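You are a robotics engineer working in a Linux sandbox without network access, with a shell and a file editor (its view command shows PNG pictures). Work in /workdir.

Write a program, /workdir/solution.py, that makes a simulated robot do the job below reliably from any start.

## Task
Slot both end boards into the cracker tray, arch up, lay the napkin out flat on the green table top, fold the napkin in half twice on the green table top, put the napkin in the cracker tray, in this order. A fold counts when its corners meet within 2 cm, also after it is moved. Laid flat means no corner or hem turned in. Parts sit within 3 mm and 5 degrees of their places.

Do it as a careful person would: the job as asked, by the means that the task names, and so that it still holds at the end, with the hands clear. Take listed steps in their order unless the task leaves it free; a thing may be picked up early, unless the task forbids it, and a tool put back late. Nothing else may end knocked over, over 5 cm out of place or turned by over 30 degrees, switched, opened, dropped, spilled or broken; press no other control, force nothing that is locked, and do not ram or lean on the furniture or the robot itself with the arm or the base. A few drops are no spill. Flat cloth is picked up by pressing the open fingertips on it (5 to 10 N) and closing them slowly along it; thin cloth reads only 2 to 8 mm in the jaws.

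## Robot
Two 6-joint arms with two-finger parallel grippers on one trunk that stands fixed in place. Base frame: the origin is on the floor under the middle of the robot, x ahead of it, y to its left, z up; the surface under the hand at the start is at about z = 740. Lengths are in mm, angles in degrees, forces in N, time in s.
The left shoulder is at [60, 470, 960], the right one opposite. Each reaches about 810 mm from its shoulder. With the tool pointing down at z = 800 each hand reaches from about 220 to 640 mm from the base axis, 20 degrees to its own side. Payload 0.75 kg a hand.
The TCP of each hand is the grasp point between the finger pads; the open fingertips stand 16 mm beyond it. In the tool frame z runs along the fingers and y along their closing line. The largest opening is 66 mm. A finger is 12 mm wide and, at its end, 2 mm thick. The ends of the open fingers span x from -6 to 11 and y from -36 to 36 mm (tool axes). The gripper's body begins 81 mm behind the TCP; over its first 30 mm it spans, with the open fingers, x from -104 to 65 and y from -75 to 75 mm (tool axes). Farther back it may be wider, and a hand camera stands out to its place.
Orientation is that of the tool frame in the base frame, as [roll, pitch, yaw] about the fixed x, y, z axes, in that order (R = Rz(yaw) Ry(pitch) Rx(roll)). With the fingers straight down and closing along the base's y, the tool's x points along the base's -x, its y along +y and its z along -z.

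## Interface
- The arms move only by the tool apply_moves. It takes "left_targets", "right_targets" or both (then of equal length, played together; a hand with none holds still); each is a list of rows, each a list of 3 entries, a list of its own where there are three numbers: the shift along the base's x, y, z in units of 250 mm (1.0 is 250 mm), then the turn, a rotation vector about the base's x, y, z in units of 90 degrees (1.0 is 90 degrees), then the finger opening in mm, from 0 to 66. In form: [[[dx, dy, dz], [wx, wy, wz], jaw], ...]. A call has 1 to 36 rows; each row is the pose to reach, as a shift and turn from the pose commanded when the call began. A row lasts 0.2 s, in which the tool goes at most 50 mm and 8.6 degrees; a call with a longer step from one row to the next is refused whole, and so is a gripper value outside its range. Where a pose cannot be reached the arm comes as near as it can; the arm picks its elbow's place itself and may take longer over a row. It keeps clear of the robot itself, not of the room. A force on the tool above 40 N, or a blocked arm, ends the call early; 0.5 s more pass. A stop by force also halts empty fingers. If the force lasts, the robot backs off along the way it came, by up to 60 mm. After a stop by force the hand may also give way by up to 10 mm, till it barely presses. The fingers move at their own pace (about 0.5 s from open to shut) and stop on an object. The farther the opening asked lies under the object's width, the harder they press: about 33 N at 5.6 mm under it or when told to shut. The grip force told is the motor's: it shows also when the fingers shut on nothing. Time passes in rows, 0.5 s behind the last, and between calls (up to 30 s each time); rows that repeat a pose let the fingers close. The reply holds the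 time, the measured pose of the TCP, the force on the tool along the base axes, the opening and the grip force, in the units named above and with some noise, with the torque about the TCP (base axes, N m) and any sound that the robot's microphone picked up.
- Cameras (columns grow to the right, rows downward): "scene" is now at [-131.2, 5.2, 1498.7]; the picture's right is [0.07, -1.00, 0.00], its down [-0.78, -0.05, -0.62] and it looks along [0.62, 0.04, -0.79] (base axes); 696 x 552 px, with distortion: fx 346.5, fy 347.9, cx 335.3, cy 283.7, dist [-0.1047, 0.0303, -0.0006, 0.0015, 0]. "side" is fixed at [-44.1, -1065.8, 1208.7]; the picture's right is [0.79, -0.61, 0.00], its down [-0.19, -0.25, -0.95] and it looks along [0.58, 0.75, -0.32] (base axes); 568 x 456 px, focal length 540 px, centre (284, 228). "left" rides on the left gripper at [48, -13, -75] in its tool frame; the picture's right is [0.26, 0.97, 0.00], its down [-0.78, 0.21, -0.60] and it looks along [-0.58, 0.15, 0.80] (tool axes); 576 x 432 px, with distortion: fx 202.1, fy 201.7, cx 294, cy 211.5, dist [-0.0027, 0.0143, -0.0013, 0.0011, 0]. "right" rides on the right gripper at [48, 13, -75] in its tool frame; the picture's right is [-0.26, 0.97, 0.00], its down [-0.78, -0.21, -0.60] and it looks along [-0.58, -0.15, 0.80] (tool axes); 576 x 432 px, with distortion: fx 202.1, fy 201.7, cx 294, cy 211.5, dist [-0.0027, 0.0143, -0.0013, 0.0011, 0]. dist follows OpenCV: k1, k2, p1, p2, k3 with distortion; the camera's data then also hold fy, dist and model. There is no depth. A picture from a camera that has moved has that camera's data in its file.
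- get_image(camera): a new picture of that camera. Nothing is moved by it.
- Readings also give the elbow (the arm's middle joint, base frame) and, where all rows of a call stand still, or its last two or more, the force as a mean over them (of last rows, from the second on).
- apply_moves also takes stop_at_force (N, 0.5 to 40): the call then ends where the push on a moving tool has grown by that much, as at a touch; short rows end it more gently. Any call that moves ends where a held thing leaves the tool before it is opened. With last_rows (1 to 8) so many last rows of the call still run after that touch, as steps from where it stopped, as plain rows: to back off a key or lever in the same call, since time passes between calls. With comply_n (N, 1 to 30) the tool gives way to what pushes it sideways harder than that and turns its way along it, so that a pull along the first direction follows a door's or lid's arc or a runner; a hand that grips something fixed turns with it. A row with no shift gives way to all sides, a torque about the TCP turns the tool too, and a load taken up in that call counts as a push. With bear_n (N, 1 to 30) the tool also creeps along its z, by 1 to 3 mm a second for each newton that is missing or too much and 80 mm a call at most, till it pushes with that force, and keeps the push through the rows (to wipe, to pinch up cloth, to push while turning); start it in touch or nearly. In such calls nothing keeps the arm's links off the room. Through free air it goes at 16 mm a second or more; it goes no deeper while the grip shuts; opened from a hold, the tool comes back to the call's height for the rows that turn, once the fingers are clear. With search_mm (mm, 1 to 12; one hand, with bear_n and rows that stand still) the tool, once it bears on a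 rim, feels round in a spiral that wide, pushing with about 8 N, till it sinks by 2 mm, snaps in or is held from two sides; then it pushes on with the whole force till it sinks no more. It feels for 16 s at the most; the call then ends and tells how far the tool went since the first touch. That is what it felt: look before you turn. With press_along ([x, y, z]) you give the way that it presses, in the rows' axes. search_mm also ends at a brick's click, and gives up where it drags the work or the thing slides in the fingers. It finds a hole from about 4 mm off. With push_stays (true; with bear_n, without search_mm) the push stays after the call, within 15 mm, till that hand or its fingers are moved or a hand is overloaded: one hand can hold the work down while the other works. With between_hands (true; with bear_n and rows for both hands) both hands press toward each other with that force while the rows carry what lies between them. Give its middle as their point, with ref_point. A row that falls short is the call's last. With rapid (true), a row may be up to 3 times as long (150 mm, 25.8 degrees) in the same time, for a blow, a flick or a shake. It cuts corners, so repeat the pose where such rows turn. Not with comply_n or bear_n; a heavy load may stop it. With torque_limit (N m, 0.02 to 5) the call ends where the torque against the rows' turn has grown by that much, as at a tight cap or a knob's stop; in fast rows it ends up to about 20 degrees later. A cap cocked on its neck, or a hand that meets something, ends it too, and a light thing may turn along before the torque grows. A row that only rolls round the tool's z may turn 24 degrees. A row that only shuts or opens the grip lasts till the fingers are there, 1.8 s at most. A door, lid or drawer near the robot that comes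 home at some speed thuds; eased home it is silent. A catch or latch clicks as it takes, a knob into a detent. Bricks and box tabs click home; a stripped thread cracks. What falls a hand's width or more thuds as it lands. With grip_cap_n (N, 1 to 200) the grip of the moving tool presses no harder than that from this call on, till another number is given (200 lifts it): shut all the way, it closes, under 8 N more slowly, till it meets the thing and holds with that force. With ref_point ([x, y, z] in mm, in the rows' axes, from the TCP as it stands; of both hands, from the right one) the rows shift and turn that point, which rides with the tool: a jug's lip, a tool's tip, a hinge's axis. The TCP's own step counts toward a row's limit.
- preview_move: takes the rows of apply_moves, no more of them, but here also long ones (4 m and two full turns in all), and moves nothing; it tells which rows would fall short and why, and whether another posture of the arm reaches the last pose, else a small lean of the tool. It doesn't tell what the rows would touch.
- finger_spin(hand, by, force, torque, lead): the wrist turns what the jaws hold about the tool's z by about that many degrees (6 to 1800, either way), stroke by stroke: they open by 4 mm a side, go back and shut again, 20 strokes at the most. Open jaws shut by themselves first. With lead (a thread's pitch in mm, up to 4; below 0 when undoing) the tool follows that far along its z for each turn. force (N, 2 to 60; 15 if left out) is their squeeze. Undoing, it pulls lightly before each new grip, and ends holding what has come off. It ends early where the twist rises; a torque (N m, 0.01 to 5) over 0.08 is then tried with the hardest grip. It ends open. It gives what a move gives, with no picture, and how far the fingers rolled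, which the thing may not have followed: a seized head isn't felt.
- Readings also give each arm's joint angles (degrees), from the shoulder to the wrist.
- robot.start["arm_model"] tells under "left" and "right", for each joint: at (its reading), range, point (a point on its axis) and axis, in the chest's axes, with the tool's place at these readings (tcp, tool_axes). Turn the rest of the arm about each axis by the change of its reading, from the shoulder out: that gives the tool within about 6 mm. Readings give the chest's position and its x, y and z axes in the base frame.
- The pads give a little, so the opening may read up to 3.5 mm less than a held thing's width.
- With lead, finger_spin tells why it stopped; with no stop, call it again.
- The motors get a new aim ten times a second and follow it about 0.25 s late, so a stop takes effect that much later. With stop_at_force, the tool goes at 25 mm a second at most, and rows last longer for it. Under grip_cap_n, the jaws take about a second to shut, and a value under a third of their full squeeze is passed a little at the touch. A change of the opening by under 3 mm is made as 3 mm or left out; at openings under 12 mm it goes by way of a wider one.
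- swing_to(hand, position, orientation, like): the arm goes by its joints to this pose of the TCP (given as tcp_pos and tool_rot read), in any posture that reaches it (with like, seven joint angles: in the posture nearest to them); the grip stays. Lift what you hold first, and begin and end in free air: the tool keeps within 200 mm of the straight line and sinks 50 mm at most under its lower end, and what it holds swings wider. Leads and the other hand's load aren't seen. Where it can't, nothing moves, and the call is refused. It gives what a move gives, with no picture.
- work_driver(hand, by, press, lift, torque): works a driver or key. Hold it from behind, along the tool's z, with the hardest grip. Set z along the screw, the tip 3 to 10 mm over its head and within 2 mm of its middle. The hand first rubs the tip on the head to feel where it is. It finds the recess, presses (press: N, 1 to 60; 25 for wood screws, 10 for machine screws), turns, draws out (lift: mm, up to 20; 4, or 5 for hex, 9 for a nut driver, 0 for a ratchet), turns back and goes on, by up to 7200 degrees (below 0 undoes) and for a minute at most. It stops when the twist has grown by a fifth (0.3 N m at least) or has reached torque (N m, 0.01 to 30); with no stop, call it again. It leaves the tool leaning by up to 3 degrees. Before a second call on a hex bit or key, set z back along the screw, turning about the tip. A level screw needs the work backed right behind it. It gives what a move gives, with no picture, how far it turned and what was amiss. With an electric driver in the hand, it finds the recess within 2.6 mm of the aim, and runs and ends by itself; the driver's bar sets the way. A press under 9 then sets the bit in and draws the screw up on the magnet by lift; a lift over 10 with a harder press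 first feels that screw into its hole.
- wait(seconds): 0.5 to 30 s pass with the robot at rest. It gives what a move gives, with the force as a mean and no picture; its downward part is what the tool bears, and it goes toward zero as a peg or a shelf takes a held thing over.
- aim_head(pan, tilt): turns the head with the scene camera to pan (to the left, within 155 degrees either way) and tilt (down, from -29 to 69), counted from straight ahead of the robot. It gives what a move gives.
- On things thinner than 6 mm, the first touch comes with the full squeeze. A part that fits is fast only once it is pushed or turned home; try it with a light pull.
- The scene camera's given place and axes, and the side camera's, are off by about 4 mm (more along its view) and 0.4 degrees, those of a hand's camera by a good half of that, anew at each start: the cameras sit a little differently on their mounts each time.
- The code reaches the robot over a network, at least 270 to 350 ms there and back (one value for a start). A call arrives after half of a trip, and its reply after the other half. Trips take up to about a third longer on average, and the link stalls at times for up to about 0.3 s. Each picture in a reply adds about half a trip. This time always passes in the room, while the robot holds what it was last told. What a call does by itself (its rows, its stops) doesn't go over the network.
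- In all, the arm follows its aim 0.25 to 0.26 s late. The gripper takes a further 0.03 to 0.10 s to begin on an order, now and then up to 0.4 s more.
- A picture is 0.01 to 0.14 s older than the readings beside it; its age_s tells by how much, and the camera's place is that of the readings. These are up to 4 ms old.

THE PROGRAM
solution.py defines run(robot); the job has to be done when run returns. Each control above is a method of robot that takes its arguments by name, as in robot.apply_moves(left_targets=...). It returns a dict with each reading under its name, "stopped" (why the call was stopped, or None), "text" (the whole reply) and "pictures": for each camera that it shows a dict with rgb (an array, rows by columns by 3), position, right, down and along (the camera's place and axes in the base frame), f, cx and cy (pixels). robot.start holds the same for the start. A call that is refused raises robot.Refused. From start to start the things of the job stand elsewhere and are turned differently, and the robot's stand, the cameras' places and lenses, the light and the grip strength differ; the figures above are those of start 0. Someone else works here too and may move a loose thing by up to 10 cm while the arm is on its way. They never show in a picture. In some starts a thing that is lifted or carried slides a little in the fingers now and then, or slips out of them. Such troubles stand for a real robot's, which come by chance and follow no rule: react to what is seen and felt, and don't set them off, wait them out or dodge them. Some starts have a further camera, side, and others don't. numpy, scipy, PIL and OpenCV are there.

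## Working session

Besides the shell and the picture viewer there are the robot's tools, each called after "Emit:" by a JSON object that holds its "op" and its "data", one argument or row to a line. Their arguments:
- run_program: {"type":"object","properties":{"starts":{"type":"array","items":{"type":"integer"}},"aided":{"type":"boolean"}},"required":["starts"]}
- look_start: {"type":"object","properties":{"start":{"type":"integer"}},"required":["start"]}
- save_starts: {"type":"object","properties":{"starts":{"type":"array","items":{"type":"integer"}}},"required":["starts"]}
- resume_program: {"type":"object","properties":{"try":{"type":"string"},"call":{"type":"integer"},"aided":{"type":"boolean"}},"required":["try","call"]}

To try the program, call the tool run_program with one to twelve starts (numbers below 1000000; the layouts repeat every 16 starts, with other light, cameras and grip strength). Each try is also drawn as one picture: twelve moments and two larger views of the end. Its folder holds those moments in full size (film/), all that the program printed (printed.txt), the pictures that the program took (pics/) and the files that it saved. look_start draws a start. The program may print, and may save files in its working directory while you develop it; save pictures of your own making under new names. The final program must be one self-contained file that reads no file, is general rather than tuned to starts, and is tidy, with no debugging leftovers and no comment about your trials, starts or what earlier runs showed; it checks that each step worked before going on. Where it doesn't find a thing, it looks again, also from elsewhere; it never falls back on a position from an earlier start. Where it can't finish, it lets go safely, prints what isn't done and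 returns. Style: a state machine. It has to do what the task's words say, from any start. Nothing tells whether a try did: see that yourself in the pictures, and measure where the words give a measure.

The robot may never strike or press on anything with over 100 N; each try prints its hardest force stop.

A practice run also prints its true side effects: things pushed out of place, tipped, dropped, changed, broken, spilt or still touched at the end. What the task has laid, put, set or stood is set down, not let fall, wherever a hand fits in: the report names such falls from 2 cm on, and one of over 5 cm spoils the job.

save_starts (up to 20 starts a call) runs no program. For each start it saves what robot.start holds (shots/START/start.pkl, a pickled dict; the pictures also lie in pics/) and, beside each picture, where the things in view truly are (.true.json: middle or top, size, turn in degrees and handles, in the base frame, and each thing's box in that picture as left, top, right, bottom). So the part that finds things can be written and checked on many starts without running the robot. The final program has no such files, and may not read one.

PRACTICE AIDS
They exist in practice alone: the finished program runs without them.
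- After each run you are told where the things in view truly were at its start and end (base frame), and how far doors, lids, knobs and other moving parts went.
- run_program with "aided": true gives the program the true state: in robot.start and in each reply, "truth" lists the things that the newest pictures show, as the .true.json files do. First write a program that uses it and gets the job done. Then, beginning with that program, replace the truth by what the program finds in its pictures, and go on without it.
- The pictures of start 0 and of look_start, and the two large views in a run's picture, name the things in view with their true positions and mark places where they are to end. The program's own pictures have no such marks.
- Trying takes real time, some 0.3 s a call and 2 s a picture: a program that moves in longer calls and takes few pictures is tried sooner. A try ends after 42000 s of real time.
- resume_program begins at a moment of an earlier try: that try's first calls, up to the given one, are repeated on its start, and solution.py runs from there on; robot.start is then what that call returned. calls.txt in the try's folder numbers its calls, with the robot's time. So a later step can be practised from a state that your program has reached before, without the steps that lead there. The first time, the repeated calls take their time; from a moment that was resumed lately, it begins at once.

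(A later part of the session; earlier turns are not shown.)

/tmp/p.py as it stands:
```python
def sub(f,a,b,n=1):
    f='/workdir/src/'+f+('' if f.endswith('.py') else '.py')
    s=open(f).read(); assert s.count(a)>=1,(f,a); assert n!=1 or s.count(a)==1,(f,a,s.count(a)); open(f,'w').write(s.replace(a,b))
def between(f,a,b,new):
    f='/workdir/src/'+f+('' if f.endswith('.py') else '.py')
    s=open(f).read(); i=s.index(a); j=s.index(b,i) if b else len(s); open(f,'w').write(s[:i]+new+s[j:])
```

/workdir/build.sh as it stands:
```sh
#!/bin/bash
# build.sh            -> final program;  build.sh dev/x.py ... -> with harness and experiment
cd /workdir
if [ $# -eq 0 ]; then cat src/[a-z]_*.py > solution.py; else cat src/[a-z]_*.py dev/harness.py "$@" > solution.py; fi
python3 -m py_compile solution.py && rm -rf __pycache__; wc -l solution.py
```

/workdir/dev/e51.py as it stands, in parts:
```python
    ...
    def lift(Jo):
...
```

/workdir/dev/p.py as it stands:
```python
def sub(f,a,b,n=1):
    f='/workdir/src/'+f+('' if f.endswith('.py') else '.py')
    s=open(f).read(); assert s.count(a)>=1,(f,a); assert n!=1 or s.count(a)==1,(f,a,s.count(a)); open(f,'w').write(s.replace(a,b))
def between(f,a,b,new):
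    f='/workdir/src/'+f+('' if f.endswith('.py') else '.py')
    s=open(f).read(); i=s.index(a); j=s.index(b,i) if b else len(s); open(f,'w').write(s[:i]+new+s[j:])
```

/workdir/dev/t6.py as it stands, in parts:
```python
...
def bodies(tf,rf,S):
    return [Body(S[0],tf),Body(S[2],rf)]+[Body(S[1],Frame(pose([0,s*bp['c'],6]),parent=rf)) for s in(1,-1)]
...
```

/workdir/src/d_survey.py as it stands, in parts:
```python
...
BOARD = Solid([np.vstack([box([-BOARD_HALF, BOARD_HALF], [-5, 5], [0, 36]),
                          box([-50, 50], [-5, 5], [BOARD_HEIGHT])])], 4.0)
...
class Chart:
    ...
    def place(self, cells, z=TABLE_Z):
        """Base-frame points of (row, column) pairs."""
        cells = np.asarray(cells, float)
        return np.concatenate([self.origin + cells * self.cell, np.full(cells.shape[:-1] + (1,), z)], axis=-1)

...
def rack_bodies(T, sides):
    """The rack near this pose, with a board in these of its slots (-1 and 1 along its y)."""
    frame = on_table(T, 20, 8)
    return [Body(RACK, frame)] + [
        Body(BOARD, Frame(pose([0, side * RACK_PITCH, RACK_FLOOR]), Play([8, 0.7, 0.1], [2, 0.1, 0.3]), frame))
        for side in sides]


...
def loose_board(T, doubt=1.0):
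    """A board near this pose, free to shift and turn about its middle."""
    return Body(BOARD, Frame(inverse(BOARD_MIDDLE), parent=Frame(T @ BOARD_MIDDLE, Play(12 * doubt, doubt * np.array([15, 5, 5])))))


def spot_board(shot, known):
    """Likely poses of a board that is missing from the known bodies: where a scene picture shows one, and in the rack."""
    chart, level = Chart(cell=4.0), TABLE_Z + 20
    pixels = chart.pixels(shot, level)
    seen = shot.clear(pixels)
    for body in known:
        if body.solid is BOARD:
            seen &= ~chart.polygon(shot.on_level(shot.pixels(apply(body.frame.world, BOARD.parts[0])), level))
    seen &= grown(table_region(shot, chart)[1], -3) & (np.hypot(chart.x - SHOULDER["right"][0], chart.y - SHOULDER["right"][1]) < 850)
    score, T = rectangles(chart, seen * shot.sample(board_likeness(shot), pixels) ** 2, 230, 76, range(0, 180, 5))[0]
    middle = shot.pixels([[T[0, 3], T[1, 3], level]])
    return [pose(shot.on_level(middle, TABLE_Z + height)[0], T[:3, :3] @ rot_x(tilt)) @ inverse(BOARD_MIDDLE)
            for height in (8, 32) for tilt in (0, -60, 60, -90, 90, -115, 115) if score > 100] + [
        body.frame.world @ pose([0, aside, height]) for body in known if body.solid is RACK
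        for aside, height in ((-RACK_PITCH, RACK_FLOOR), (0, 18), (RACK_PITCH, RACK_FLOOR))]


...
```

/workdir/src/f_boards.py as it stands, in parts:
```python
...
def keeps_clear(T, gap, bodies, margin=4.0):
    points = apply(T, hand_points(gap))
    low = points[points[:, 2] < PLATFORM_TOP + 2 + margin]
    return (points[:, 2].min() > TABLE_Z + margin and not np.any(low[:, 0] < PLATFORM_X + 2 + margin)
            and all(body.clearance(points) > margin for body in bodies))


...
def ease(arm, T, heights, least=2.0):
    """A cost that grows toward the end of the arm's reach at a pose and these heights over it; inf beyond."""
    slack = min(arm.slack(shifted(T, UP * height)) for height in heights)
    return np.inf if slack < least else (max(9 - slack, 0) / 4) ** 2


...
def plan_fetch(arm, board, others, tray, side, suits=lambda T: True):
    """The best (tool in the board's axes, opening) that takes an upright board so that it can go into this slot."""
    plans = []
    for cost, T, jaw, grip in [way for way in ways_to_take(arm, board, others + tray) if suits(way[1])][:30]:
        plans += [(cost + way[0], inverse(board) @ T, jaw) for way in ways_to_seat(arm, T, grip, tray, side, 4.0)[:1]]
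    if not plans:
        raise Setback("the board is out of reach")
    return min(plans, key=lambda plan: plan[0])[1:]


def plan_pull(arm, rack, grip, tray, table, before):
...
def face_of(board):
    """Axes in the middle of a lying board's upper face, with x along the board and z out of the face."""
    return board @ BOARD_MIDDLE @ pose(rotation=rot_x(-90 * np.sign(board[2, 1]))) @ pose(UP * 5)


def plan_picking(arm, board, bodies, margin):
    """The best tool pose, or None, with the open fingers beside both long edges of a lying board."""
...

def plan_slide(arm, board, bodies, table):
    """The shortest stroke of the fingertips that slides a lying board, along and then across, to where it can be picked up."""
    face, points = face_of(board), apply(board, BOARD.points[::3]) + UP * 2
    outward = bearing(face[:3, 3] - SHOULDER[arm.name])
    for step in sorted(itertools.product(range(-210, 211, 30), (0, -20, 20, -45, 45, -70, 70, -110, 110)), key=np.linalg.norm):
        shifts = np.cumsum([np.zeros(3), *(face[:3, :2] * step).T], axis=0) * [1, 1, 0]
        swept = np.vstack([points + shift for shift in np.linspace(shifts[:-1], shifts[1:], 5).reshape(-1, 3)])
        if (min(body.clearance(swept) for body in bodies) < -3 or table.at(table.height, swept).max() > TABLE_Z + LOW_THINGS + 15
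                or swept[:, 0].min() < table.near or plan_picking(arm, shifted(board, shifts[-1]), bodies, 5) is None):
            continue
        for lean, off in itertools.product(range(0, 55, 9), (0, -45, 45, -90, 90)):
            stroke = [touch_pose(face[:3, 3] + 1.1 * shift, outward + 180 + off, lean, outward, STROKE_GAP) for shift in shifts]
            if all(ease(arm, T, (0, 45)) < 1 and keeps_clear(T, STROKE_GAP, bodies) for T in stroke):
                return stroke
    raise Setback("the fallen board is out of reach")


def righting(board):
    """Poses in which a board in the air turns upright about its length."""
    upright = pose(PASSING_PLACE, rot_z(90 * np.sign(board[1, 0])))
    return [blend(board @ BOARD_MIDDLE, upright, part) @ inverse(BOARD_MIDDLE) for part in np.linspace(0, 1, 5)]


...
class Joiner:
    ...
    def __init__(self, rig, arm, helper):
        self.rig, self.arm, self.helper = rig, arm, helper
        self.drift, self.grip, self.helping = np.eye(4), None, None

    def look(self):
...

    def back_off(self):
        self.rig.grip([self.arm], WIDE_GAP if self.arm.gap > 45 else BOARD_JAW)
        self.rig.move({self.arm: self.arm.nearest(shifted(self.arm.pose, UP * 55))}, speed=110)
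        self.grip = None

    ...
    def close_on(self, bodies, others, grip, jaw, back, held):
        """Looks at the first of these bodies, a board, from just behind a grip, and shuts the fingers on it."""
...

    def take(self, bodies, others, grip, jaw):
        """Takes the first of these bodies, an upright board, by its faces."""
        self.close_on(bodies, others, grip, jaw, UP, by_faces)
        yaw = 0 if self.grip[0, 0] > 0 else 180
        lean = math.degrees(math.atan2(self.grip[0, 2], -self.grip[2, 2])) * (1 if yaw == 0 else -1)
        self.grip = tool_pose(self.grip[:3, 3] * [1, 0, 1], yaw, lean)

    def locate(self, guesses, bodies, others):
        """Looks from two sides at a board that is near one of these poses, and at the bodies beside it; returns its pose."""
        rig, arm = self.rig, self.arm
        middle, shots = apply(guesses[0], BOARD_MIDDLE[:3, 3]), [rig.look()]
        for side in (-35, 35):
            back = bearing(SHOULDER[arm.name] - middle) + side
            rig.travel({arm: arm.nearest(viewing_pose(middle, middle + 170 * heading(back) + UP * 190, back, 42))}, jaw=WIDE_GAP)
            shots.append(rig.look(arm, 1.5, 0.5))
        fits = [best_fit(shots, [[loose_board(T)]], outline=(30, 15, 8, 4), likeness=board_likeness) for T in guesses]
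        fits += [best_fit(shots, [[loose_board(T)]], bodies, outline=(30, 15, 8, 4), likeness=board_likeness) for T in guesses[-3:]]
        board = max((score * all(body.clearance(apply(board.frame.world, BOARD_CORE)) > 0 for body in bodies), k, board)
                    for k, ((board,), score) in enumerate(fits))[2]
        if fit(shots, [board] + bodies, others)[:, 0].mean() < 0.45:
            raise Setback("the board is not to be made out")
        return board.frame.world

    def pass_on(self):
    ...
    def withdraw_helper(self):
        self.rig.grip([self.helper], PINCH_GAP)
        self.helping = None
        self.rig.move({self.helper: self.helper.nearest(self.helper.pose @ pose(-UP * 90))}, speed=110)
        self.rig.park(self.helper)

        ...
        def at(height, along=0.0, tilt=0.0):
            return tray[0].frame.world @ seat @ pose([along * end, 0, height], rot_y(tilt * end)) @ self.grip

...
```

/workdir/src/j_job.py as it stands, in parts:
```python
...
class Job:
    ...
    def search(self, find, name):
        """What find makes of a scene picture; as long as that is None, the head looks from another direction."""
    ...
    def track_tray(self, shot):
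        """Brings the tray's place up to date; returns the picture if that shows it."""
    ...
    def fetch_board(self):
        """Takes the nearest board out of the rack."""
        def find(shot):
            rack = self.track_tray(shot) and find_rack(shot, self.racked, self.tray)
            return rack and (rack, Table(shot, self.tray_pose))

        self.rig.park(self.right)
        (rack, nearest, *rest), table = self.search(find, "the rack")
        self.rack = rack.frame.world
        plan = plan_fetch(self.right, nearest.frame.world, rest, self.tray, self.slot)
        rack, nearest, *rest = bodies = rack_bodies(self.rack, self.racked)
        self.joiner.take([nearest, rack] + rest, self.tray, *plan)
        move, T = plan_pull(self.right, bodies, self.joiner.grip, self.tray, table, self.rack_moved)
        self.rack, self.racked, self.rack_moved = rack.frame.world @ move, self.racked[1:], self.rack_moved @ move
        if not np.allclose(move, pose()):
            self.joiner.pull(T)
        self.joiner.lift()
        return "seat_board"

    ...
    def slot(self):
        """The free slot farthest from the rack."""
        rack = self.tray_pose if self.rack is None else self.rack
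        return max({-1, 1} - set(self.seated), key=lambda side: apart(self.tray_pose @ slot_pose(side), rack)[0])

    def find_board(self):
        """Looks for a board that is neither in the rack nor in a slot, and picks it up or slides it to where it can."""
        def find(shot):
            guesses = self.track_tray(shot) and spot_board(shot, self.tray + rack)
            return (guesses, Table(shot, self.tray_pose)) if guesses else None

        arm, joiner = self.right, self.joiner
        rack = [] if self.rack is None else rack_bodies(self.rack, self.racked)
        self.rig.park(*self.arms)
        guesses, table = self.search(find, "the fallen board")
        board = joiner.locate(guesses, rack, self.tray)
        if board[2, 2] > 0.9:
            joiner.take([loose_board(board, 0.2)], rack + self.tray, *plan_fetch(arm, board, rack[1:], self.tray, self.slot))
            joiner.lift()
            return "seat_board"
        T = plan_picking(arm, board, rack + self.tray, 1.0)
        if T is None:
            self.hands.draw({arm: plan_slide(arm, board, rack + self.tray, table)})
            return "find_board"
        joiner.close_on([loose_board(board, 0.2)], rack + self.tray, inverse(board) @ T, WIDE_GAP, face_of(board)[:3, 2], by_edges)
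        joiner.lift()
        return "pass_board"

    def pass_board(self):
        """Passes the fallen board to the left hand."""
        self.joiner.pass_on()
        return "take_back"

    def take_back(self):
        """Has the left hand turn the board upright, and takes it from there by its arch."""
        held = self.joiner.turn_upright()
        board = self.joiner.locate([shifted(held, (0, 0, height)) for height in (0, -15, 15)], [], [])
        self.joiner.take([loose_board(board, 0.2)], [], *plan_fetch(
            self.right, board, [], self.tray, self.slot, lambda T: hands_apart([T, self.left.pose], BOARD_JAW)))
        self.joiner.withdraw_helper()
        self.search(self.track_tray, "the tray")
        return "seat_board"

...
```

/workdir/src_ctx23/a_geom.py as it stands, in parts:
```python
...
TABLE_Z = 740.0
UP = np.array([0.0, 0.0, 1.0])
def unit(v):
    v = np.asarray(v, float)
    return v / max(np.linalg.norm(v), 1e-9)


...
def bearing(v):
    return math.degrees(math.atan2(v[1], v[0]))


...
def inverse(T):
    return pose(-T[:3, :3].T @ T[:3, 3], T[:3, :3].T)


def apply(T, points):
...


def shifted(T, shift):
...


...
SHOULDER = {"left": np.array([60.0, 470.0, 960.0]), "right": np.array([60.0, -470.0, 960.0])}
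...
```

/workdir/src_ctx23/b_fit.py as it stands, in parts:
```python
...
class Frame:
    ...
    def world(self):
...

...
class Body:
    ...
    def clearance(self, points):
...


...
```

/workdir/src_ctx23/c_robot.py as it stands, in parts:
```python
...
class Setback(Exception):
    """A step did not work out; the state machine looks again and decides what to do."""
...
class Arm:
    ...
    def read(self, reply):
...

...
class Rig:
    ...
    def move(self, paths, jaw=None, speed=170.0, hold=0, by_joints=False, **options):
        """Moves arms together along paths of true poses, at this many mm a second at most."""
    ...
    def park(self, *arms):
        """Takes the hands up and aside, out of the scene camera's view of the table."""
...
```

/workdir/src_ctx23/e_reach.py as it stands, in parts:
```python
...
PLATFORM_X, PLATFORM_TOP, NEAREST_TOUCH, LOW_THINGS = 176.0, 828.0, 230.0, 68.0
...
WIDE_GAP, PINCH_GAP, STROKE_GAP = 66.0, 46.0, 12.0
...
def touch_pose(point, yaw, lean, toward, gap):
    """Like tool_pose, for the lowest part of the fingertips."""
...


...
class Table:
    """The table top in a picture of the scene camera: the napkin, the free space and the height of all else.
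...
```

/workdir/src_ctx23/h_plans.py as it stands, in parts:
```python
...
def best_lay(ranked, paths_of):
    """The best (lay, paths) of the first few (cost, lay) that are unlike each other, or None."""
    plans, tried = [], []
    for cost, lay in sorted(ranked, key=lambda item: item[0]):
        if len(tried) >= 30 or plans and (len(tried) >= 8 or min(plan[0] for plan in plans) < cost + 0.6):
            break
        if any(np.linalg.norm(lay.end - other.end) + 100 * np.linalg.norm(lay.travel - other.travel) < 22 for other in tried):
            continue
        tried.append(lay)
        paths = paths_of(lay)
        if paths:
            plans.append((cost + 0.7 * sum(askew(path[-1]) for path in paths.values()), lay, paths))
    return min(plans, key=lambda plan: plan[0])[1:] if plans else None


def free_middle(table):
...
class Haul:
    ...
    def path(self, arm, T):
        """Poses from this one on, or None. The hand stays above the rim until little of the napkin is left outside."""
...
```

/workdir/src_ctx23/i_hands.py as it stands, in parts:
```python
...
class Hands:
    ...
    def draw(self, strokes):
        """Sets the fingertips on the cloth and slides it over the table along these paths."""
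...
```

```bash
cd /workdir; python3 - <<'E'
import sys; sys.path.insert(0,'dev')
from p import *
between('f_boards','def plan_slide','def righting','''def plan_slide(arm, board, bodies, table):
    """The shortest stroke of the fingertips that slides a lying board, along and then across, to where it can be picked up."""
    face, points = face_of(board), apply(board, BOARD.points[::3]) + UP * 2
    outward = bearing(face[:3, 3] - SHOULDER[arm.name])
    margin = min(0, *(body.clearance(points) for body in bodies)) - 3
    tallest = max(table.at(table.height, points).max(), TABLE_Z + LOW_THINGS) + 15
    for step in sorted(itertools.product(range(-210, 211, 30), (0, -20, 20, -45, 45, -70, 70, -110, 110)), key=np.linalg.norm):
        shifts = np.cumsum([np.zeros(3), *(face[:3, :2] * step).T], axis=0) * [1, 1, 0]
        swept = np.vstack([points + shift for shift in np.linspace(shifts[:-1], shifts[1:], 5).reshape(-1, 3)])
        if (min(body.clearance(swept) for body in bodies) < margin or table.at(table.height, swept).max() > tallest
                or swept[:, 0].min() < table.near or plan_picking(arm, shifted(board, shifts[-1]), bodies, 5) is None):
            continue
        for lead, lean, off in itertools.product((0, 40, 75), range(0, 64, 9), (0, -45, 45, -90, 90)):
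            stroke = [touch_pose(face[:3, 3] + lead * unit(shifts[1]) + 1.1 * shift, outward + 180 + off, lean, outward, STROKE_GAP)
                      for shift in shifts]
            if all(ease(arm, T, (0, 45)) < 2 and keeps_clear(T, STROKE_GAP, bodies) for T in stroke):
                return stroke
    raise Setback("the fallen board is out of reach")


''')
sub('f_boards','BOARD_CORE)) > 0 for body','BOARD_CORE)) > 3 for body')
sub('d_survey','def spot_board(shot, known):\n    """Likely poses of a board that is missing from the known bodies: where a scene picture shows one, and in the rack."""',
 'def spot_board(shot, known, place, radius):\n    """Likely poses of a board that is missing from the known bodies: where a picture shows one near a place, and in the rack."""')
sub('d_survey','(np.hypot(chart.x - SHOULDER["right"][0], chart.y - SHOULDER["right"][1]) < 850)','(np.hypot(chart.x - place[0], chart.y - place[1]) < radius)')
sub('f_boards','''        self.drift, self.grip, self.helping = np.eye(4), None, None
''','''        self.drift, self.grip, self.helping, self.last_place = np.eye(4), None, None, arm.tip
''')
sub('f_boards','''    def back_off(self):
''','''    def back_off(self):
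        if self.grip is not None:
            self.last_place = self.arm.tip
''')
sub('f_boards','''        self.helping = None
        self.rig.move({self.helper''','''        self.helping, self.last_place = None, self.helper.tip
        self.rig.move({self.helper''')
sub('f_boards','''            raise Setback("the board is not to be made out")
''','''            raise Setback("the board is not to be made out")
        self.last_place = board.frame.world[:3, 3]
''')
sub('f_boards','self.close_on(bodies, others, grip, jaw, UP, by_faces)','self.close_on(bodies, others, grip, jaw, bodies[0].frame.world[:3, 2], by_faces)')
between('j_job','    def find_board(self):','    def pass_board','''    def find_board(self):
        """Looks for a board that is neither in the rack nor in a slot, and picks it up or slides it to where it can."""
        def find(shot):
            guesses = self.track_tray(shot) and spot_board(shot, self.tray + rack, joiner.last_place, radius)
            return (guesses, Table(shot, self.tray_pose)) if guesses else None

        arm, joiner, radius = self.right, self.joiner, 210 + 70 * self.setbacks["find_board"]
        rack = [] if self.rack is None else rack_bodies(self.rack, self.racked)
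        self.rig.park(*self.arms)
        guesses, table = self.search(find, "the fallen board")
        board = joiner.locate(guesses, rack, self.tray)
        plan = board[2, 2] > 0.7 and plan_fetch(arm, board, rack[1:], self.tray, self.slot)
        if plan:
            joiner.take([loose_board(board, 0.2)], rack + self.tray, *plan)
            joiner.lift()
            return "seat_board"
        T = plan_picking(arm, board, rack + self.tray, 1.0)
        if T is None:
            self.hands.draw({arm: plan_slide(arm, board, rack + self.tray, table)})
            return "find_board"
        joiner.close_on([loose_board(board, 0.2)], rack + self.tray, inverse(board) @ T, WIDE_GAP, face_of(board)[:3, 2], by_edges)
        joiner.lift()
        return "pass_board"

''')
sub('f_boards','''that takes an upright board so that it can go into this slot."""''','''that takes a standing board so that it can go into this slot; or None."""''')
sub('f_boards','''    if not plans:
        raise Setback("the board is out of reach")
    return min(plans, key=lambda plan: plan[0])[1:]

''','''    return min(plans, key=lambda plan: plan[0])[1:] if plans else None

''')
sub('f_boards','''    def take(self, bodies, others, grip, jaw):
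        """Takes the first of these bodies, an upright board, by its faces."""
        self.close_on(bodies, others, grip, jaw,''','''    def take(self, bodies, others, plan):
        """Takes the first of these bodies, a standing board, by its faces."""
        if plan is None:
            raise Setback("the board is out of reach")
        self.close_on(bodies, others, *plan,''')
sub('j_job','self.joiner.take([nearest, rack] + rest, self.tray, *plan)','self.joiner.take([nearest, rack] + rest, self.tray, plan)')
sub('j_job','rack + self.tray, *plan)','rack + self.tray, plan)')
sub('j_job','[], *plan_fetch(','[], plan_fetch(')
s=open('dev/e51.py').read()
i=s.index('DROPS='); j=s.index('CAP=')
s=s[:i]+"DROPS={0:(1,70,-15,25),4:(2,50,25,15),5:(2,70,0,-25),8:(2,84,60,0),10:(2,70,15,-25),1:(1,70,0,25),14:(2,70,0,-25),11:(1,70,10,-25)}\n"+s[j:]
open('dev/e51.py','w').write(s)
E
grep -n "grip is not None\|self.grip = None" src/*.py; ./build.sh dev/trace.py dev/e51.py
```

```text
src/f_boards.py:187:        if self.grip is not None:
src/f_boards.py:191:        self.grip = None
src/f_boards.py:194:        return self.grip is not None and (by_faces(self.arm) or by_edges(self.arm))
src/h_plans.py:261:        strokes = cost < 22 and all(grip is not None for grip in grips) and pair_strokes(table, arms, courses(grips, bulge), spin)
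3027 solution.py
```

Emit:
{"op": "run_program", "data": {
  "starts": [64,68,53,72,74,33,78,43],
  "aided": true
}}

```text
start 64: the program ran to its end; ended at 188 s after 90 calls; force stops 0; side effects: none; picture: runs/093_start64/film.png
truly, at the start (base frame, mm): cracker tray middle [418.0, -350.0, 761.0], turned -8.0 degrees; end board middle [612.0, -293.0, 775.0], turned -100.0 degrees; end board middle [655.0, -301.0, 775.0], turned -100.0 degrees; napkin middle [425.0, 376.0, 759.0], its own corners [[376.0, 390.0, 740.0], [350.0, 308.0, 741.0], [526.0, 376.0, 741.0], [437.0, 501.0, 741.0]], 28% lying open; green table top top [595.0, 40.0, 740.0], turned -90.0 degrees; cracker tray top [418.0, -350.0, 748.0], turned -8.0 degrees
truly, at the end (base frame, mm): cracker tray middle [418.0, -350.0, 761.0], turned -8.0 degrees; end board middle [598.0, -210.0, 757.0], turned -101.0 degrees; end board middle [655.0, -301.0, 775.0], turned -101.0 degrees; napkin middle [425.0, 376.0, 759.0], its own corners [[376.0, 390.0, 740.0], [350.0, 308.0, 741.0], [526.0, 376.0, 741.0], [437.0, 501.0, 741.0]], 28% lying open; green table top top [595.0, 40.0, 740.0], turned -90.0 degrees; cracker tray top [418.0, -350.0, 748.0], turned -8.0 degrees; wooden piston middle [400.0, -635.0, 763.0], turned -90.0 degrees; board rack middle [633.0, -297.0, 749.0], turned -100.0 degrees; perforated sleeve middle [535.0, -665.0, 775.0], turned -90.0 degrees; pineapple pulp bundle middle [365.0, -740.0, 763.0], turned -90.0 degrees; small saucer middle [365.0, -740.0, 748.0], turned -90.0 degrees
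orient; fetch board; setback: Setback('dev drop')
count boards; find board; find board; find board; setback: Setback('the board is not to be made out')
count boards; find board; setback: Setback('the fallen board is out of reach')
count boards; find board; setback: Setback('the board is not where it was')

b?fff?f?f$ []
calls 90 sim 186 real 143

start 68: the program ran to its end; ended at 264 s after 133 calls; force stops 0; side effects: none; picture: runs/093_start68/film.png
truly, at the start (base frame, mm): cracker tray middle [351.0, -256.0, 761.0], turned -86.0 degrees; end board middle [565.0, -134.0, 775.0], turned -111.0 degrees; end board middle [606.0, -149.0, 775.0], turned -111.0 degrees; napkin middle [397.0, 352.0, 759.0], its own corners [[378.0, 427.0, 741.0], [302.0, 354.0, 741.0], [480.0, 277.0, 741.0], [510.0, 408.0, 741.0]], 26% lying open; green table top top [545.0, 90.0, 740.0], turned -90.0 degrees; cracker tray top [351.0, -256.0, 748.0], turned -86.0 degrees; pineapple pulp bundle middle [315.0, -690.0, 763.0], turned -90.0 degrees; small saucer middle [315.0, -690.0, 748.0], turned -90.0 degrees; wooden piston middle [350.0, -585.0, 763.0], turned -90.0 degrees; perforated sleeve middle [485.0, -615.0, 775.0], turned -90.0 degrees; juice glass middle [295.0, -805.0, 765.0], turned -90.0 degrees; juice pan middle [469.0, -765.0, 753.0], turned -90.0 degrees; press frame middle [422.0, -990.0, 858.0], turned -90.0 degrees
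truly, at the end (base frame, mm): cracker tray middle [351.0, -256.0, 761.0], turned -86.0 degrees; end board middle [234.0, -262.0, 777.0], turned -86.0 degrees; end board middle [467.0, -248.0, 777.0], turned -87.0 degrees; napkin middle [397.0, 352.0, 759.0], its own corners [[378.0, 427.0, 741.0], [302.0, 354.0, 741.0], [480.0, 277.0, 741.0], [510.0, 408.0, 741.0]], 26% lying open; green table top top [545.0, 90.0, 740.0], turned -90.0 degrees; cracker tray top [351.0, -256.0, 748.0], turned -86.0 degrees; board rack middle [576.0, -140.0, 749.0], turned -105.0 degrees; wooden piston middle [350.0, -585.0, 763.0], turned -90.0 degrees; perforated sleeve middle [485.0, -615.0, 775.0], turned -90.0 degrees; leaflet middle [783.0, 23.0, 873.0], turned -90.0 degrees
orient; fetch board; seat board; fetch board; setback: Setback('dev drop')
count boards; find board; find board; pass board; take back; seat board; 
bsb?ffpts [1, -1]
calls 133 sim 264 real 221

start 53: the program ran to its end; ended at 203 s after 98 calls; force stops 0; side effects: none; picture: runs/093_start53/film.png
truly, at the start (base frame, mm): cracker tray middle [412.0, -325.0, 761.0], turned -97.0 degrees; end board middle [634.0, -233.0, 775.0], turned -101.0 degrees; end board middle [677.0, -242.0, 775.0], turned -101.0 degrees; napkin middle [461.0, 363.0, 758.0], its own corners [[439.0, 423.0, 741.0], [358.0, 369.0, 744.0], [551.0, 301.0, 741.0], [537.0, 446.0, 741.0]], 24% lying open; green table top top [595.0, 40.0, 740.0], turned -90.0 degrees; cracker tray top [412.0, -325.0, 748.0], turned -97.0 degrees; board rack middle [656.0, -237.0, 749.0], turned -101.0 degrees; leaflet middle [747.0, 118.0, 873.0], turned -87.0 degrees
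truly, at the end (base frame, mm): cracker tray middle [411.0, -323.0, 761.0], turned -97.0 degrees; end board middle [296.0, -309.0, 777.0], turned -97.0 degrees; end board middle [803.0, -291.0, 745.0], turned -108.0 degrees; napkin middle [461.0, 363.0, 758.0], its own corners [[439.0, 423.0, 741.0], [358.0, 369.0, 744.0], [551.0, 301.0, 741.0], [537.0, 446.0, 741.0]], 24% lying open; green table top top [595.0, 40.0, 740.0], turned -90.0 degrees; cracker tray top [411.0, -323.0, 748.0], turned -97.0 degrees; board rack middle [655.0, -237.0, 749.0], turned -101.0 degrees; perforated sleeve middle [535.0, -665.0, 775.0], turned -90.0 degrees; wooden piston middle [400.0, -635.0, 763.0], turned -90.0 degrees
orient; fetch board; seat board; fetch board; setback: Setback('dev drop')
count boards; find board; find board; setback: Setback('the fallen board is out of reach')
count boards; find board; setback: Setback('the fallen board is out of reach')
count boards; find board; setback: Setback('the fallen board is out of reach')

bsb?ff?f?f$ [1]
calls 98 sim 200 real 157

start 72: the program ran to its end; ended at 168 s after 89 calls; force stops 0; side effects: none; picture: runs/093_start72/film.png
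truly, at the start (base frame, mm): cracker tray middle [374.0, -252.0, 761.0], turned -87.0 degrees; end board middle [619.0, -223.0, 775.0], turned -91.0 degrees; end board middle [663.0, -223.0, 775.0], turned -91.0 degrees; napkin middle [383.0, 425.0, 758.0], its own corners [[342.0, 457.0, 741.0], [292.0, 379.0, 748.0], [485.0, 420.0, 741.0], [444.0, 556.0, 741.0]], 27% lying open; green table top top [545.0, 90.0, 740.0], turned -90.0 degrees; cracker tray top [374.0, -252.0, 748.0], turned -87.0 degrees; pineapple pulp bundle middle [315.0, -690.0, 763.0], turned -90.0 degrees; small saucer middle [315.0, -690.0, 748.0], turned -90.0 degrees; juice glass middle [295.0, -805.0, 765.0], turned -90.0 degrees; wooden piston middle [350.0, -585.0, 763.0], turned -90.0 degrees; perforated sleeve middle [485.0, -615.0, 775.0], turned -90.0 degrees; juice pan middle [469.0, -765.0, 753.0], turned -90.0 degrees; press frame middle [422.0, -990.0, 858.0], turned -90.0 degrees
truly, at the end (base frame, mm): cracker tray middle [374.0, -251.0, 761.0], turned -87.0 degrees; end board middle [258.0, -257.0, 777.0], turned -87.0 degrees; end board middle [744.0, -242.0, 745.0], turned -91.0 degrees; napkin middle [383.0, 425.0, 758.0], its own corners [[342.0, 457.0, 741.0], [292.0, 379.0, 748.0], [485.0, 420.0, 741.0], [444.0, 556.0, 741.0]], 27% lying open; green table top top [545.0, 90.0, 740.0], turned -90.0 degrees; cracker tray top [374.0, -251.0, 748.0], turned -87.0 degrees; board rack middle [629.0, -224.0, 749.0], turned -98.0 degrees; perforated sleeve middle [485.0, -615.0, 775.0], turned -90.0 degrees; wooden piston middle [350.0, -585.0, 763.0], turned -90.0 degrees
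orient; fetch board; seat board; fetch board; setback: Setback('dev drop')
count boards; find board; setback: Setback('the fallen board is out of reach')
count boards; find board; setback: Setback('the fallen board is out of reach')
count boards; find board; setback: Setback('the fallen board is out of reach')

bsb?f?f?f$ [1]
calls 89 sim 166 real 132

start 74: the program ran to its end; ended at 164 s after 87 calls; force stops 0; side effects: none; picture: runs/093_start74/film.png
truly, at the start (base frame, mm): cracker tray middle [358.0, -330.0, 761.0], turned -94.0 degrees; end board middle [549.0, -142.0, 775.0], turned -101.0 degrees; end board middle [592.0, -151.0, 775.0], turned -101.0 degrees; napkin middle [368.0, 307.0, 759.0], its own corners [[337.0, 347.0, 741.0], [260.0, 296.0, 741.0], [458.0, 227.0, 741.0], [481.0, 399.0, 762.0]], 30% lying open; green table top top [545.0, 40.0, 740.0], turned -90.0 degrees; cracker tray top [358.0, -330.0, 748.0], turned -94.0 degrees; pineapple pulp bundle middle [315.0, -740.0, 763.0], turned -90.0 degrees; small saucer middle [315.0, -740.0, 748.0], turned -90.0 degrees; wooden piston middle [350.0, -635.0, 763.0], turned -90.0 degrees; perforated sleeve middle [485.0, -665.0, 775.0], turned -90.0 degrees; juice glass middle [295.0, -855.0, 765.0], turned -90.0 degrees; juice pan middle [469.0, -815.0, 753.0], turned -90.0 degrees; leaflet middle [734.0, 78.0, 873.0], turned -91.0 degrees; press frame middle [422.0, -1040.0, 858.0], turned -90.0 degrees
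truly, at the end (base frame, mm): cracker tray middle [358.0, -331.0, 761.0], turned -94.0 degrees; end board middle [242.0, -324.0, 777.0], turned -94.0 degrees; end board middle [637.0, -142.0, 766.0], turned -91.0 degrees; napkin middle [368.0, 307.0, 759.0], its own corners [[337.0, 347.0, 741.0], [260.0, 296.0, 741.0], [458.0, 227.0, 741.0], [481.0, 399.0, 762.0]], 30% lying open; green table top top [545.0, 40.0, 740.0], turned -90.0 degrees; cracker tray top [358.0, -331.0, 748.0], turned -94.0 degrees; board rack middle [569.0, -147.0, 749.0], turned -98.0 degrees; leaflet middle [734.0, 78.0, 873.0], turned -91.0 degrees; perforated sleeve middle [485.0, -665.0, 775.0], turned -90.0 degrees
orient; fetch board; seat board; fetch board; setback: Setback('dev drop')
count boards; find board; setback: Setback('the fallen board is out of reach')
count boards; find board; setback: Setback('the fallen board is out of reach')
count boards; find board; setback: Setback('the fallen board is out of reach')

bsb?f?f?f$ [1]
calls 87 sim 162 real 131

start 33: the program ran to its end; ended at 544 s after 301 calls; force stops 0; side effects: none; picture: runs/093_start33/film.png
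truly, at the start (base frame, mm): cracker tray middle [449.0, -191.0, 761.0], turned -166.0 degrees; end board middle [701.0, -272.0, 775.0], turned -118.0 degrees; end board middle [740.0, -292.0, 775.0], turned -118.0 degrees; napkin middle [422.0, 370.0, 758.0], its own corners [[381.0, 408.0, 741.0], [324.0, 338.0, 741.0], [523.0, 322.0, 741.0], [490.0, 478.0, 741.0]], 28% lying open; green table top top [645.0, 40.0, 740.0], turned -90.0 degrees; cracker tray top [449.0, -191.0, 748.0], turned -166.0 degrees; pineapple pulp bundle middle [415.0, -740.0, 763.0], turned -90.0 degrees; small saucer middle [415.0, -740.0, 748.0], turned -90.0 degrees; juice glass middle [395.0, -855.0, 765.0], turned -90.0 degrees; wooden piston middle [450.0, -635.0, 763.0], turned -90.0 degrees; perforated sleeve middle [585.0, -665.0, 775.0], turned -90.0 degrees; juice pan middle [569.0, -815.0, 753.0], turned -90.0 degrees
truly, at the end (base frame, mm): cracker tray middle [448.0, -191.0, 761.0], turned -166.0 degrees; end board middle [420.0, -79.0, 777.0], turned 14.0 degrees; end board middle [485.0, -300.0, 782.0], turned -167.0 degrees; napkin middle [422.0, 370.0, 758.0], its own corners [[381.0, 408.0, 741.0], [324.0, 338.0, 741.0], [523.0, 322.0, 741.0], [490.0, 478.0, 741.0]], 28% lying open; green table top top [645.0, 40.0, 740.0], turned -90.0 degrees; cracker tray top [448.0, -191.0, 748.0], turned -166.0 degrees; board rack middle [724.0, -284.0, 749.0], turned -115.0 degrees; wooden piston middle [450.0, -635.0, 763.0], turned -90.0 degrees; perforated sleeve middle [585.0, -665.0, 775.0], turned -90.0 degrees; pineapple pulp bundle middle [415.0, -740.0, 763.0], turned -90.0 degrees; small saucer middle [415.0, -740.0, 748.0], turned -90.0 degrees
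orient; fetch board; setback: Setback('dev drop')
count boards; find board; find board; pass board; take back; seat board; fetch board; setback: Setback('the board slipped from the fingers')
count boards; find board; pass board; take back; seat board; setback: Setback('the board did not go into its slot')
count boards; seat board; setback: Setback('the board did not go into its slot')
count boards; seat board; setback: Setback('the board did not go into its slot')
count boards; seat board; setback: Setback('the board did not go into its slot')
count boards; seat board; setback: Setback('the board did not go into its slot')
count boards; seat board; setback: Setback('the board did not go into its slot')
count boards; seat board; setback: Setback('the board did not go into its slot')
count boards; find board; setback: Setback('the board is not where it was')
count boards; find board; setback: Setback('the board is not where it was')
count boards; find board; setback: Setback('the board is not where it was')

b?ffptsb?fpts?s?s?s?s?s?s?f?f?f$ [1]
calls 301 sim 543 real 486

start 78: the program ran to its end; ended at 167 s after 94 calls; force stops 0; side effects: none; picture: runs/093_start78/film.png
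truly, at the start (base frame, mm): cracker tray middle [420.0, -298.0, 761.0], turned -83.0 degrees; end board middle [648.0, -266.0, 775.0], turned -74.0 degrees; end board middle [690.0, -254.0, 775.0], turned -74.0 degrees; napkin middle [459.0, 288.0, 760.0], its own corners [[442.0, 351.0, 741.0], [354.0, 302.0, 744.0], [549.0, 203.0, 741.0], [567.0, 363.0, 741.0]], 26% lying open; green table top top [595.0, 40.0, 740.0], turned -90.0 degrees; cracker tray top [420.0, -298.0, 748.0], turned -83.0 degrees; pineapple pulp bundle middle [365.0, -740.0, 763.0], turned -90.0 degrees; small saucer middle [365.0, -740.0, 748.0], turned -90.0 degrees; wooden piston middle [400.0, -635.0, 763.0], turned -90.0 degrees; juice glass middle [345.0, -855.0, 765.0], turned -90.0 degrees; perforated sleeve middle [535.0, -665.0, 775.0], turned -90.0 degrees; juice pan middle [519.0, -815.0, 753.0], turned -90.0 degrees; press frame middle [472.0, -1040.0, 858.0], turned -90.0 degrees
truly, at the end (base frame, mm): cracker tray middle [418.0, -297.0, 761.0], turned -84.0 degrees; end board middle [302.0, -308.0, 777.0], turned -84.0 degrees; end board middle [534.0, -283.0, 777.0], turned -84.0 degrees; napkin middle [459.0, 288.0, 760.0], its own corners [[442.0, 351.0, 741.0], [354.0, 302.0, 744.0], [549.0, 203.0, 741.0], [567.0, 363.0, 741.0]], 26% lying open; green table top top [595.0, 40.0, 740.0], turned -90.0 degrees; cracker tray top [418.0, -297.0, 748.0], turned -84.0 degrees; board rack middle [641.0, -267.0, 749.0], turned -95.0 degrees; perforated sleeve middle [535.0, -665.0, 775.0], turned -90.0 degrees; wooden piston middle [400.0, -635.0, 763.0], turned -90.0 degrees
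orient; fetch board; seat board; fetch board; setback: Setback('dev drop')
count boards; find board; seat board; 
bsb?fs [1, -1]
calls 94 sim 166 real 137

start 43: the program ran to its end; ended at 220 s after 120 calls; force stops 0; side effects: none; picture: runs/093_start43/film.png
truly, at the start (base frame, mm): cracker tray middle [401.0, -270.0, 761.0], turned -93.0 degrees; end board middle [621.0, -233.0, 775.0], turned -120.0 degrees; end board middle [659.0, -255.0, 775.0], turned -120.0 degrees; napkin middle [452.0, 397.0, 756.0], its own corners [[399.0, 450.0, 740.0], [339.0, 370.0, 744.0], [544.0, 354.0, 741.0], [484.0, 511.0, 741.0]], 33% lying open; green table top top [595.0, 90.0, 740.0], turned -90.0 degrees; cracker tray top [401.0, -270.0, 748.0], turned -93.0 degrees; pineapple pulp bundle middle [365.0, -690.0, 763.0], turned -90.0 degrees; small saucer middle [365.0, -690.0, 748.0], turned -90.0 degrees; juice glass middle [345.0, -805.0, 765.0], turned -90.0 degrees; wooden piston middle [400.0, -585.0, 763.0], turned -90.0 degrees; perforated sleeve middle [535.0, -615.0, 775.0], turned -90.0 degrees; juice pan middle [519.0, -765.0, 753.0], turned -90.0 degrees; press frame middle [472.0, -990.0, 858.0], turned -90.0 degrees
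truly, at the end (base frame, mm): cracker tray middle [401.0, -268.0, 761.0], turned -93.0 degrees; end board middle [286.0, -261.0, 777.0], turned 87.0 degrees; end board middle [517.0, -275.0, 777.0], turned -93.0 degrees; napkin middle [452.0, 397.0, 756.0], its own corners [[399.0, 450.0, 740.0], [339.0, 370.0, 744.0], [544.0, 354.0, 741.0], [484.0, 511.0, 741.0]], 33% lying open; green table top top [595.0, 90.0, 740.0], turned -90.0 degrees; cracker tray top [401.0, -268.0, 748.0], turned -93.0 degrees; board rack middle [640.0, -244.0, 749.0], turned -120.0 degrees; perforated sleeve middle [535.0, -615.0, 775.0], turned -90.0 degrees; wooden piston middle [400.0, -585.0, 763.0], turned -90.0 degrees; pineapple pulp bundle middle [365.0, -690.0, 763.0], turned -90.0 degrees; small saucer middle [365.0, -690.0, 748.0], turned -90.0 degrees
orient; fetch board; setback: Setback('dev drop')
count boards; find board; pass board; take back; seat board; fetch board; seat board; 
b?fptsbs [1, -1]
calls 120 sim 219 real 190
```

```bash
cd /workdir; python3 - <<'E'
import re
L=open('runs/093_start33/dev.txt').read().split('\n')
k=[i for i,l in enumerate(L) if '===== take_back' in l][1]
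for l in L[k:k+62]:
    l=re.sub(r"\('crack', \[[^]]*\], [-0-9.]*, 0\), \('end b', \[42[^)]*\), ","",l)
    if '   fit' in l: l=re.sub(r"fit \[\(.*?\), \(.*?\), ","fit ",l)
    print(l[:210])
E
grep -E 'stroke|located|SETBACK' runs/093_start53/dev.txt runs/093_start64/dev.txt | sed "s/('crack', \[[^]]*\], [-0-9.]*, 0), //" | cut -c1-220
```

```text
[142 t282 r232] ===== take_back
[146 t294 r242] upright [401. -19. 913.] yaw 90 tilt 0 9.0
[151 t303 r253] located [399. -21. 916.] yaw 90 tilt 5 [('crack', [447.0, -191.0, 761.0], -166.0, 0), ('end b', [419.0, -79.0, 777.0], 14.0, 0), ('end b', [397.0, -22.0, 913.0], -90.0, 177)]
[151 t303 r253] close on r [399. -12.] yaw 91 lean 38 askew [-3.4  0.  42.6]
[154 t312 r262] watch [[88.0], [45.0]] drift [0.  0.1 0.7] [ 0.1 -0.3  0. ]
[154 t312 r262]    fit ('end b', [397.0, -22.0, 913.0], -90.0, 177)]
[157 t317 r266] closed gap 9.0 [-3.4 -0.3 42.5] [('crack', [447.0, -191.0, 761.0], -166.0, 0), ('end b', [419.0, -79.0, 777.0], 14.0, 0), ('end b', [397.0, -22.0, 914.0], -90.0, 177)]
[157 t317 r266] took gap 9.0 F [-0.1  0.5  3.3] [-3.4 -0.  42.5] [('crack', [447.0, -191.0, 761.0], -166.0, 0), ('end b', [419.0, -79.0, 777.0], 14.0, 0), ('end b', [397.0, -22.0, 914.0], -90.0, 177)]
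[161 t326 r274] ===== seat_board
[164 t331 r281] watch [[89.0, 0.0, 45.0], [92.0, 77.0, 52.0]] drift [-0.5  0.4 -0.3] [-0.   0.2 -0.1]
[164 t331 r281]    fit ([476.0, -303.2, 802.9], -166.2)] [array([ 0.9,  0.2, -0.6,  0.1, -0.2,  0. ])] true [('crack', [447.0, -191.0, 761.0], -166.0, 0), ('end b', [419.0, -79.0, 777.0], 14.0, 0), ('end b', [4
[165 t334 r282] go err [-0.1 -0.1 -1.2] [-0.2 -0.1 -0.3] F [10.3  3.3  0.2] gap 9.0
[167 t339 r286] go err [0.8 2.1 0.2] [ 0.5 -0.1  0.1] F [-8.9 -3.4  0.4] gap 9.0
[168 t340 r287] go err [ 0.4  0.7 -0.3] [0.2 0.  0.2] F [2.7 1.3 3.1] gap 9.0
[171 t342 r292] watch [[41.0, 0.0, 49.0], [90.0, 75.0, 57.0]] drift [-0.3  0.4  0.3] [-0.1  0.   0.2]
[171 t342 r292]    fit ([472.1, -303.8, 750.5], -166.0)] [array([-0.4, -0.1,  0.1, -0.1,  0.6,  0.1])] true [('crack', [447.0, -191.0, 761.0], -166.0, 0), ('end b', [419.0, -79.0, 777.0], 14.0, 0), ('end b', [4
[172 t345 r294] SETBACK in seat the board did not go into its slot
[172 t345 r294] SETBACK in seat_board the board did not go into its slot
[172 t345 r294] ===== count_boards
[172 t345 r294] lifted 9.0 [('crack', [447.0, -191.0, 761.0], -166.0, 0), ('end b', [419.0, -79.0, 777.0], 14.0, 0), ('end b', [478.0, -304.0, 822.0], 14.0, 176)]
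[173 t345 r295] ===== seat_board
[176 t348 r299] watch [[42.0, 0.0, 58.0], [91.0, 83.0, 54.0]] drift [-0.3 -0.4 -0.3] [-0.3 -0.1  0. ]
[176 t348 r299]    fit ([475.9, -301.6, 800.2], -166.0)] [array([ 0.1, -0.1,  0.8,  0. ,  1.2,  0.1])] true [('crack', [447.0, -191.0, 761.0], -166.0, 0), ('end b', [419.0, -79.0, 777.0], 14.0, 0), ('end b', [4
[177 t351 r300] go err [-0.3  0.8 -0.6] [0.2 0.4 0.1] F [-8.2 -3.9  0.7] gap 9.0
[180 t356 r305] go err [-0.9 -2.1 -0. ] [ 0.1  0.1 -0.3] F [-8.3 -4.1  0. ] gap 9.0
[181 t358 r306] go err [1.  0.8 1. ] [ 0.  0. -0.] F [-7.6 -2.4  1. ] gap 9.0
[183 t361 r309] SETBACK in seat the board did not go into its slot
[183 t361 r309] SETBACK in seat_board the board did not go into its slot
[183 t361 r309] ===== count_boards
[183 t361 r309] lifted 9.0 [('crack', [447.0, -191.0, 761.0], -166.0, 0), ('end b', [419.0, -79.0, 777.0], 14.0, 0), ('end b', [477.0, -298.0, 830.0], 14.0, 179)]
[184 t361 r310] ===== seat_board
[187 t364 r315] watch [[74.0, 0.0, 47.0], [90.0, 76.0, 48.0]] drift [-0.5  0.2 -0.4] [-0.2  0.2 -0.2]
[187 t364 r315]    fit ([477.8, -299.6, 806.1], -166.2)] [array([-1.3, -0.1,  1.5,  0.2,  0.1,  0.1])] true [('crack', [447.0, -191.0, 761.0], -166.0, 0), ('end b', [419.0, -79.0, 777.0], 14.0, 0), ('end b', [4
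[188 t367 r316] go err [ 1.4 -2.6 -2.3] [-0.1  0.1 -0. ] F [ 9.8  4.2 -0.4] gap 9.0
[191 t372 r321] go err [-0.8  1.3  0.8] [-0.2  0.3  0.3] F [-9.8 -3.6  0. ] gap 9.0
[192 t374 r322] go err [ 0.7 -1.  -2.2] [ 0.   0.  -0.2] F [-0.5  0.1  0.6] gap 9.0
[195 t376 r327] watch [[15.0, 0.0, 33.0], [93.0, 76.0, 70.0]] drift [ 0.1  0.6 -0.5] [-0.1 -0.1 -0.1]
[195 t376 r327]    fit ([461.3, -306.1, 738.4], -166.8)] [array([ 0.1, -0.1, -3.4, -0.3,  0.7, -0.1])] true [('crack', [447.0, -191.0, 761.0], -166.0, 0), ('end b', [419.0, -79.0, 777.0], 14.0, 0), ('end b', [4
[196 t379 r329] SETBACK in seat the board did not go into its slot
[196 t379 r329] SETBACK in seat_board the board did not go into its slot
[196 t379 r329] ===== count_boards
[198 t382 r331] lifted 9.0 [('crack', [447.0, -191.0, 761.0], -166.0, 0), ('end b', [419.0, -79.0, 777.0], 14.0, 0), ('end b', [474.0, -305.0, 861.0], 13.0, 180)]
[199 t382 r332] ===== seat_board
[202 t384 r336] watch [[100.0, 8.0, 38.0], [92.0, 78.0, 61.0]] drift [-0.4 -0.2  0.4] [-0.1  0.1  0.4]
[202 t384 r336]    fit ([487.9, -298.6, 800.5], -165.5)] [array([-1. ,  0. ,  0.5, -0. , -0.6, -0. ])] true [('crack', [447.0, -191.0, 761.0], -166.0, 0), ('end b', [419.0, -79.0, 777.0], 14.0, 0), ('end b', [4
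[205 t387 r340] watch [[50.0, 0.0, 50.0], [91.0, 75.0, 57.0]] drift [-0.3 -0.3 -0.3] [-0.4 -0.  -0. ]
[205 t387 r340]    fit ([481.8, -299.7, 812.8], -165.7)] [array([ 1.4, -0.1,  0.4,  0. ,  1.3,  0.2])] true [('crack', [447.0, -191.0, 761.0], -166.0, 0), ('end b', [419.0, -79.0, 777.0], 14.0, 0), ('end b', [4
[208 t390 r344] watch [[51.0, 0.0, 52.0], [91.0, 74.0, 52.0]] drift [-0.3 -0.5 -0.1] [-0.4  0.   0.1]
[208 t390 r344]    fit ([474.3, -302.8, 801.2], -166.6)] [array([ 0.5, -0. ,  1.1,  0.2, -0. ,  0. ])] true [('crack', [447.0, -191.0, 761.0], -166.0, 0), ('end b', [419.0, -79.0, 777.0], 14.0, 0), ('end b', [4
[209 t392 r346] go err [ 0.9 -0.3 -0.8] [-0.   0.2  0. ] F [9.9 4.9 0.5] gap 9.0
[212 t398 r350] go err [-0.4 -1.   0.2] [-0.  -0.1 -0.2] F [-9.5 -3.7  0.9] gap 9.0
[213 t400 r352] go err [2.  0.7 0.6] [ 0.3 -0.4 -0.4] F [-6.8 -2.2  0. ] gap 9.0
[215 t403 r355] SETBACK in seat the board did not go into its slot
[215 t403 r355] SETBACK in seat_board the board did not go into its slot
[215 t403 r355] ===== count_boards
[215 t403 r355] lifted 9.0 [('end b', [477.0, -299.0, 829.0], 13.0, 179)]
[216 t403 r356] ===== seat_board
[219 t406 r360] watch [[79.0, 0.0, 50.0], [92.0, 73.0, 50.0]] drift [-0.2  0.1  1.1] [ 0.1  0.1 -0.3]
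[219 t406 r360]    fit ([475.9, -301.9, 804.0], -166.8)] [array([ 1.3,  0. ,  1.1,  0.3,  0. , -0. ])] true [('end b', [476.0, -301.0, 836.0], 13.0, 180)]
[220 t409 r362] go err [-0.6  1.8 -0.7] [-0.1  0.2  0.2] F [ 8.6  3.5 -0.9] gap 9.0
[222 t413 r366] go err [-0.4 -0.8  1.4] [0.2 0.4 0.1] F [-9.8 -3.7  1.4] gap 9.0
[223 t415 r367] go err [ 0.9 -0.5 -0.4] [ 0.3 -0.3 -0.2] F [1.6 0.8 1. ] gap 9.0
runs/093_start53/dev.txt:[54 t102 r76] SETBACK in fetch_board dev drop
runs/093_start53/dev.txt:[64 t123 r94] located [ 750. -234.  744.] yaw 72 tilt 90 [('end b', [296.0, -309.0, 777.0], -97.0, 0), ('end b', [749.0, -234.0, 745.0], -108.0, 90)]
runs/093_start53/dev.txt:[64 t123 r94] stroke r [ 742. -271.] yaw -161 lean 45 by [ -81. -182.]
runs/093_start53/dev.txt:[77 t154 r117] located [ 804. -291.  745.] yaw 73 tilt 90 [('end b', [296.0, -309.0, 777.0], -97.0, 0), ('end b', [803.0, -291.0, 745.0], -108.0, 90)]
runs/093_start53/dev.txt:[77 t154 r118] SETBACK in find_board the fallen board is out of reach
runs/093_start53/dev.txt:[87 t177 r136] located [ 804. -292.  745.] yaw 73 tilt 90 [('end b', [296.0, -309.0, 777.0], -97.0, 0), ('end b', [803.0, -291.0, 745.0], -108.0, 90)]
runs/093_start53/dev.txt:[87 t177 r137] SETBACK in find_board the fallen board is out of reach
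runs/093_start53/dev.txt:[97 t200 r155] located [ 804. -292.  745.] yaw 73 tilt 90 [('end b', [296.0, -309.0, 777.0], -97.0, 0), ('end b', [803.0, -291.0, 745.0], -108.0, 90)]
runs/093_start53/dev.txt:[97 t200 r156] SETBACK in find_board the fallen board is out of reach
runs/093_start64/dev.txt:[30 t59 r42] SETBACK in fetch_board dev drop
runs/093_start64/dev.txt:[40 t79 r58] located [ 620. -287.  763.] yaw 78 tilt 90 [('end b', [617.0, -289.0, 763.0], -103.0, 90), ('end b', [655.0, -301.0, 775.0], -100.0, 0)]
runs/093_start64/dev.txt:[40 t79 r58] stroke r [ 625. -286.] yaw -162 lean 18 by [ -0. 101.]
runs/093_start64/dev.txt:[53 t109 r79] located [ 630. -220.  762.] yaw 82 tilt 90 [('end b', [628.0, -215.0, 760.0], -100.0, 90), ('end b', [655.0, -300.0, 775.0], -101.0, 0)]
runs/093_start64/dev.txt:[53 t109 r79] stroke r [ 635. -217.] yaw 114 lean 9 askew by [-49.   7.]
runs/093_start64/dev.txt:[66 t141 r104] SETBACK in locate the board is not to be made out
runs/093_start64/dev.txt:[66 t141 r104] SETBACK in find_board the board is not to be made out
runs/093_start64/dev.txt:[76 t161 r121] located [ 603. -210.  756.] yaw 82 tilt 42 [('end b', [598.0, -210.0, 757.0], -101.0, 63), ('end b', [655.0, -301.0, 775.0], -101.0, 0)]
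runs/093_start64/dev.txt:[76 t161 r122] SETBACK in find_board the fallen board is out of reach
runs/093_start64/dev.txt:[86 t181 r138] located [ 298. -316.  763.] yaw 82 tilt 16 [('end b', [598.0, -210.0, 757.0], -101.0, 63), ('end b', [655.0, -301.0, 775.0], -101.0, 0)]
runs/093_start64/dev.txt:[89 t186 r142] SETBACK in close_on the board is not where it was
runs/093_start64/dev.txt:[89 t186 r142] SETBACK in take the board is not where it was
runs/093_start64/dev.txt:[89 t186 r142] SETBACK in find_board the board is not where it was
```

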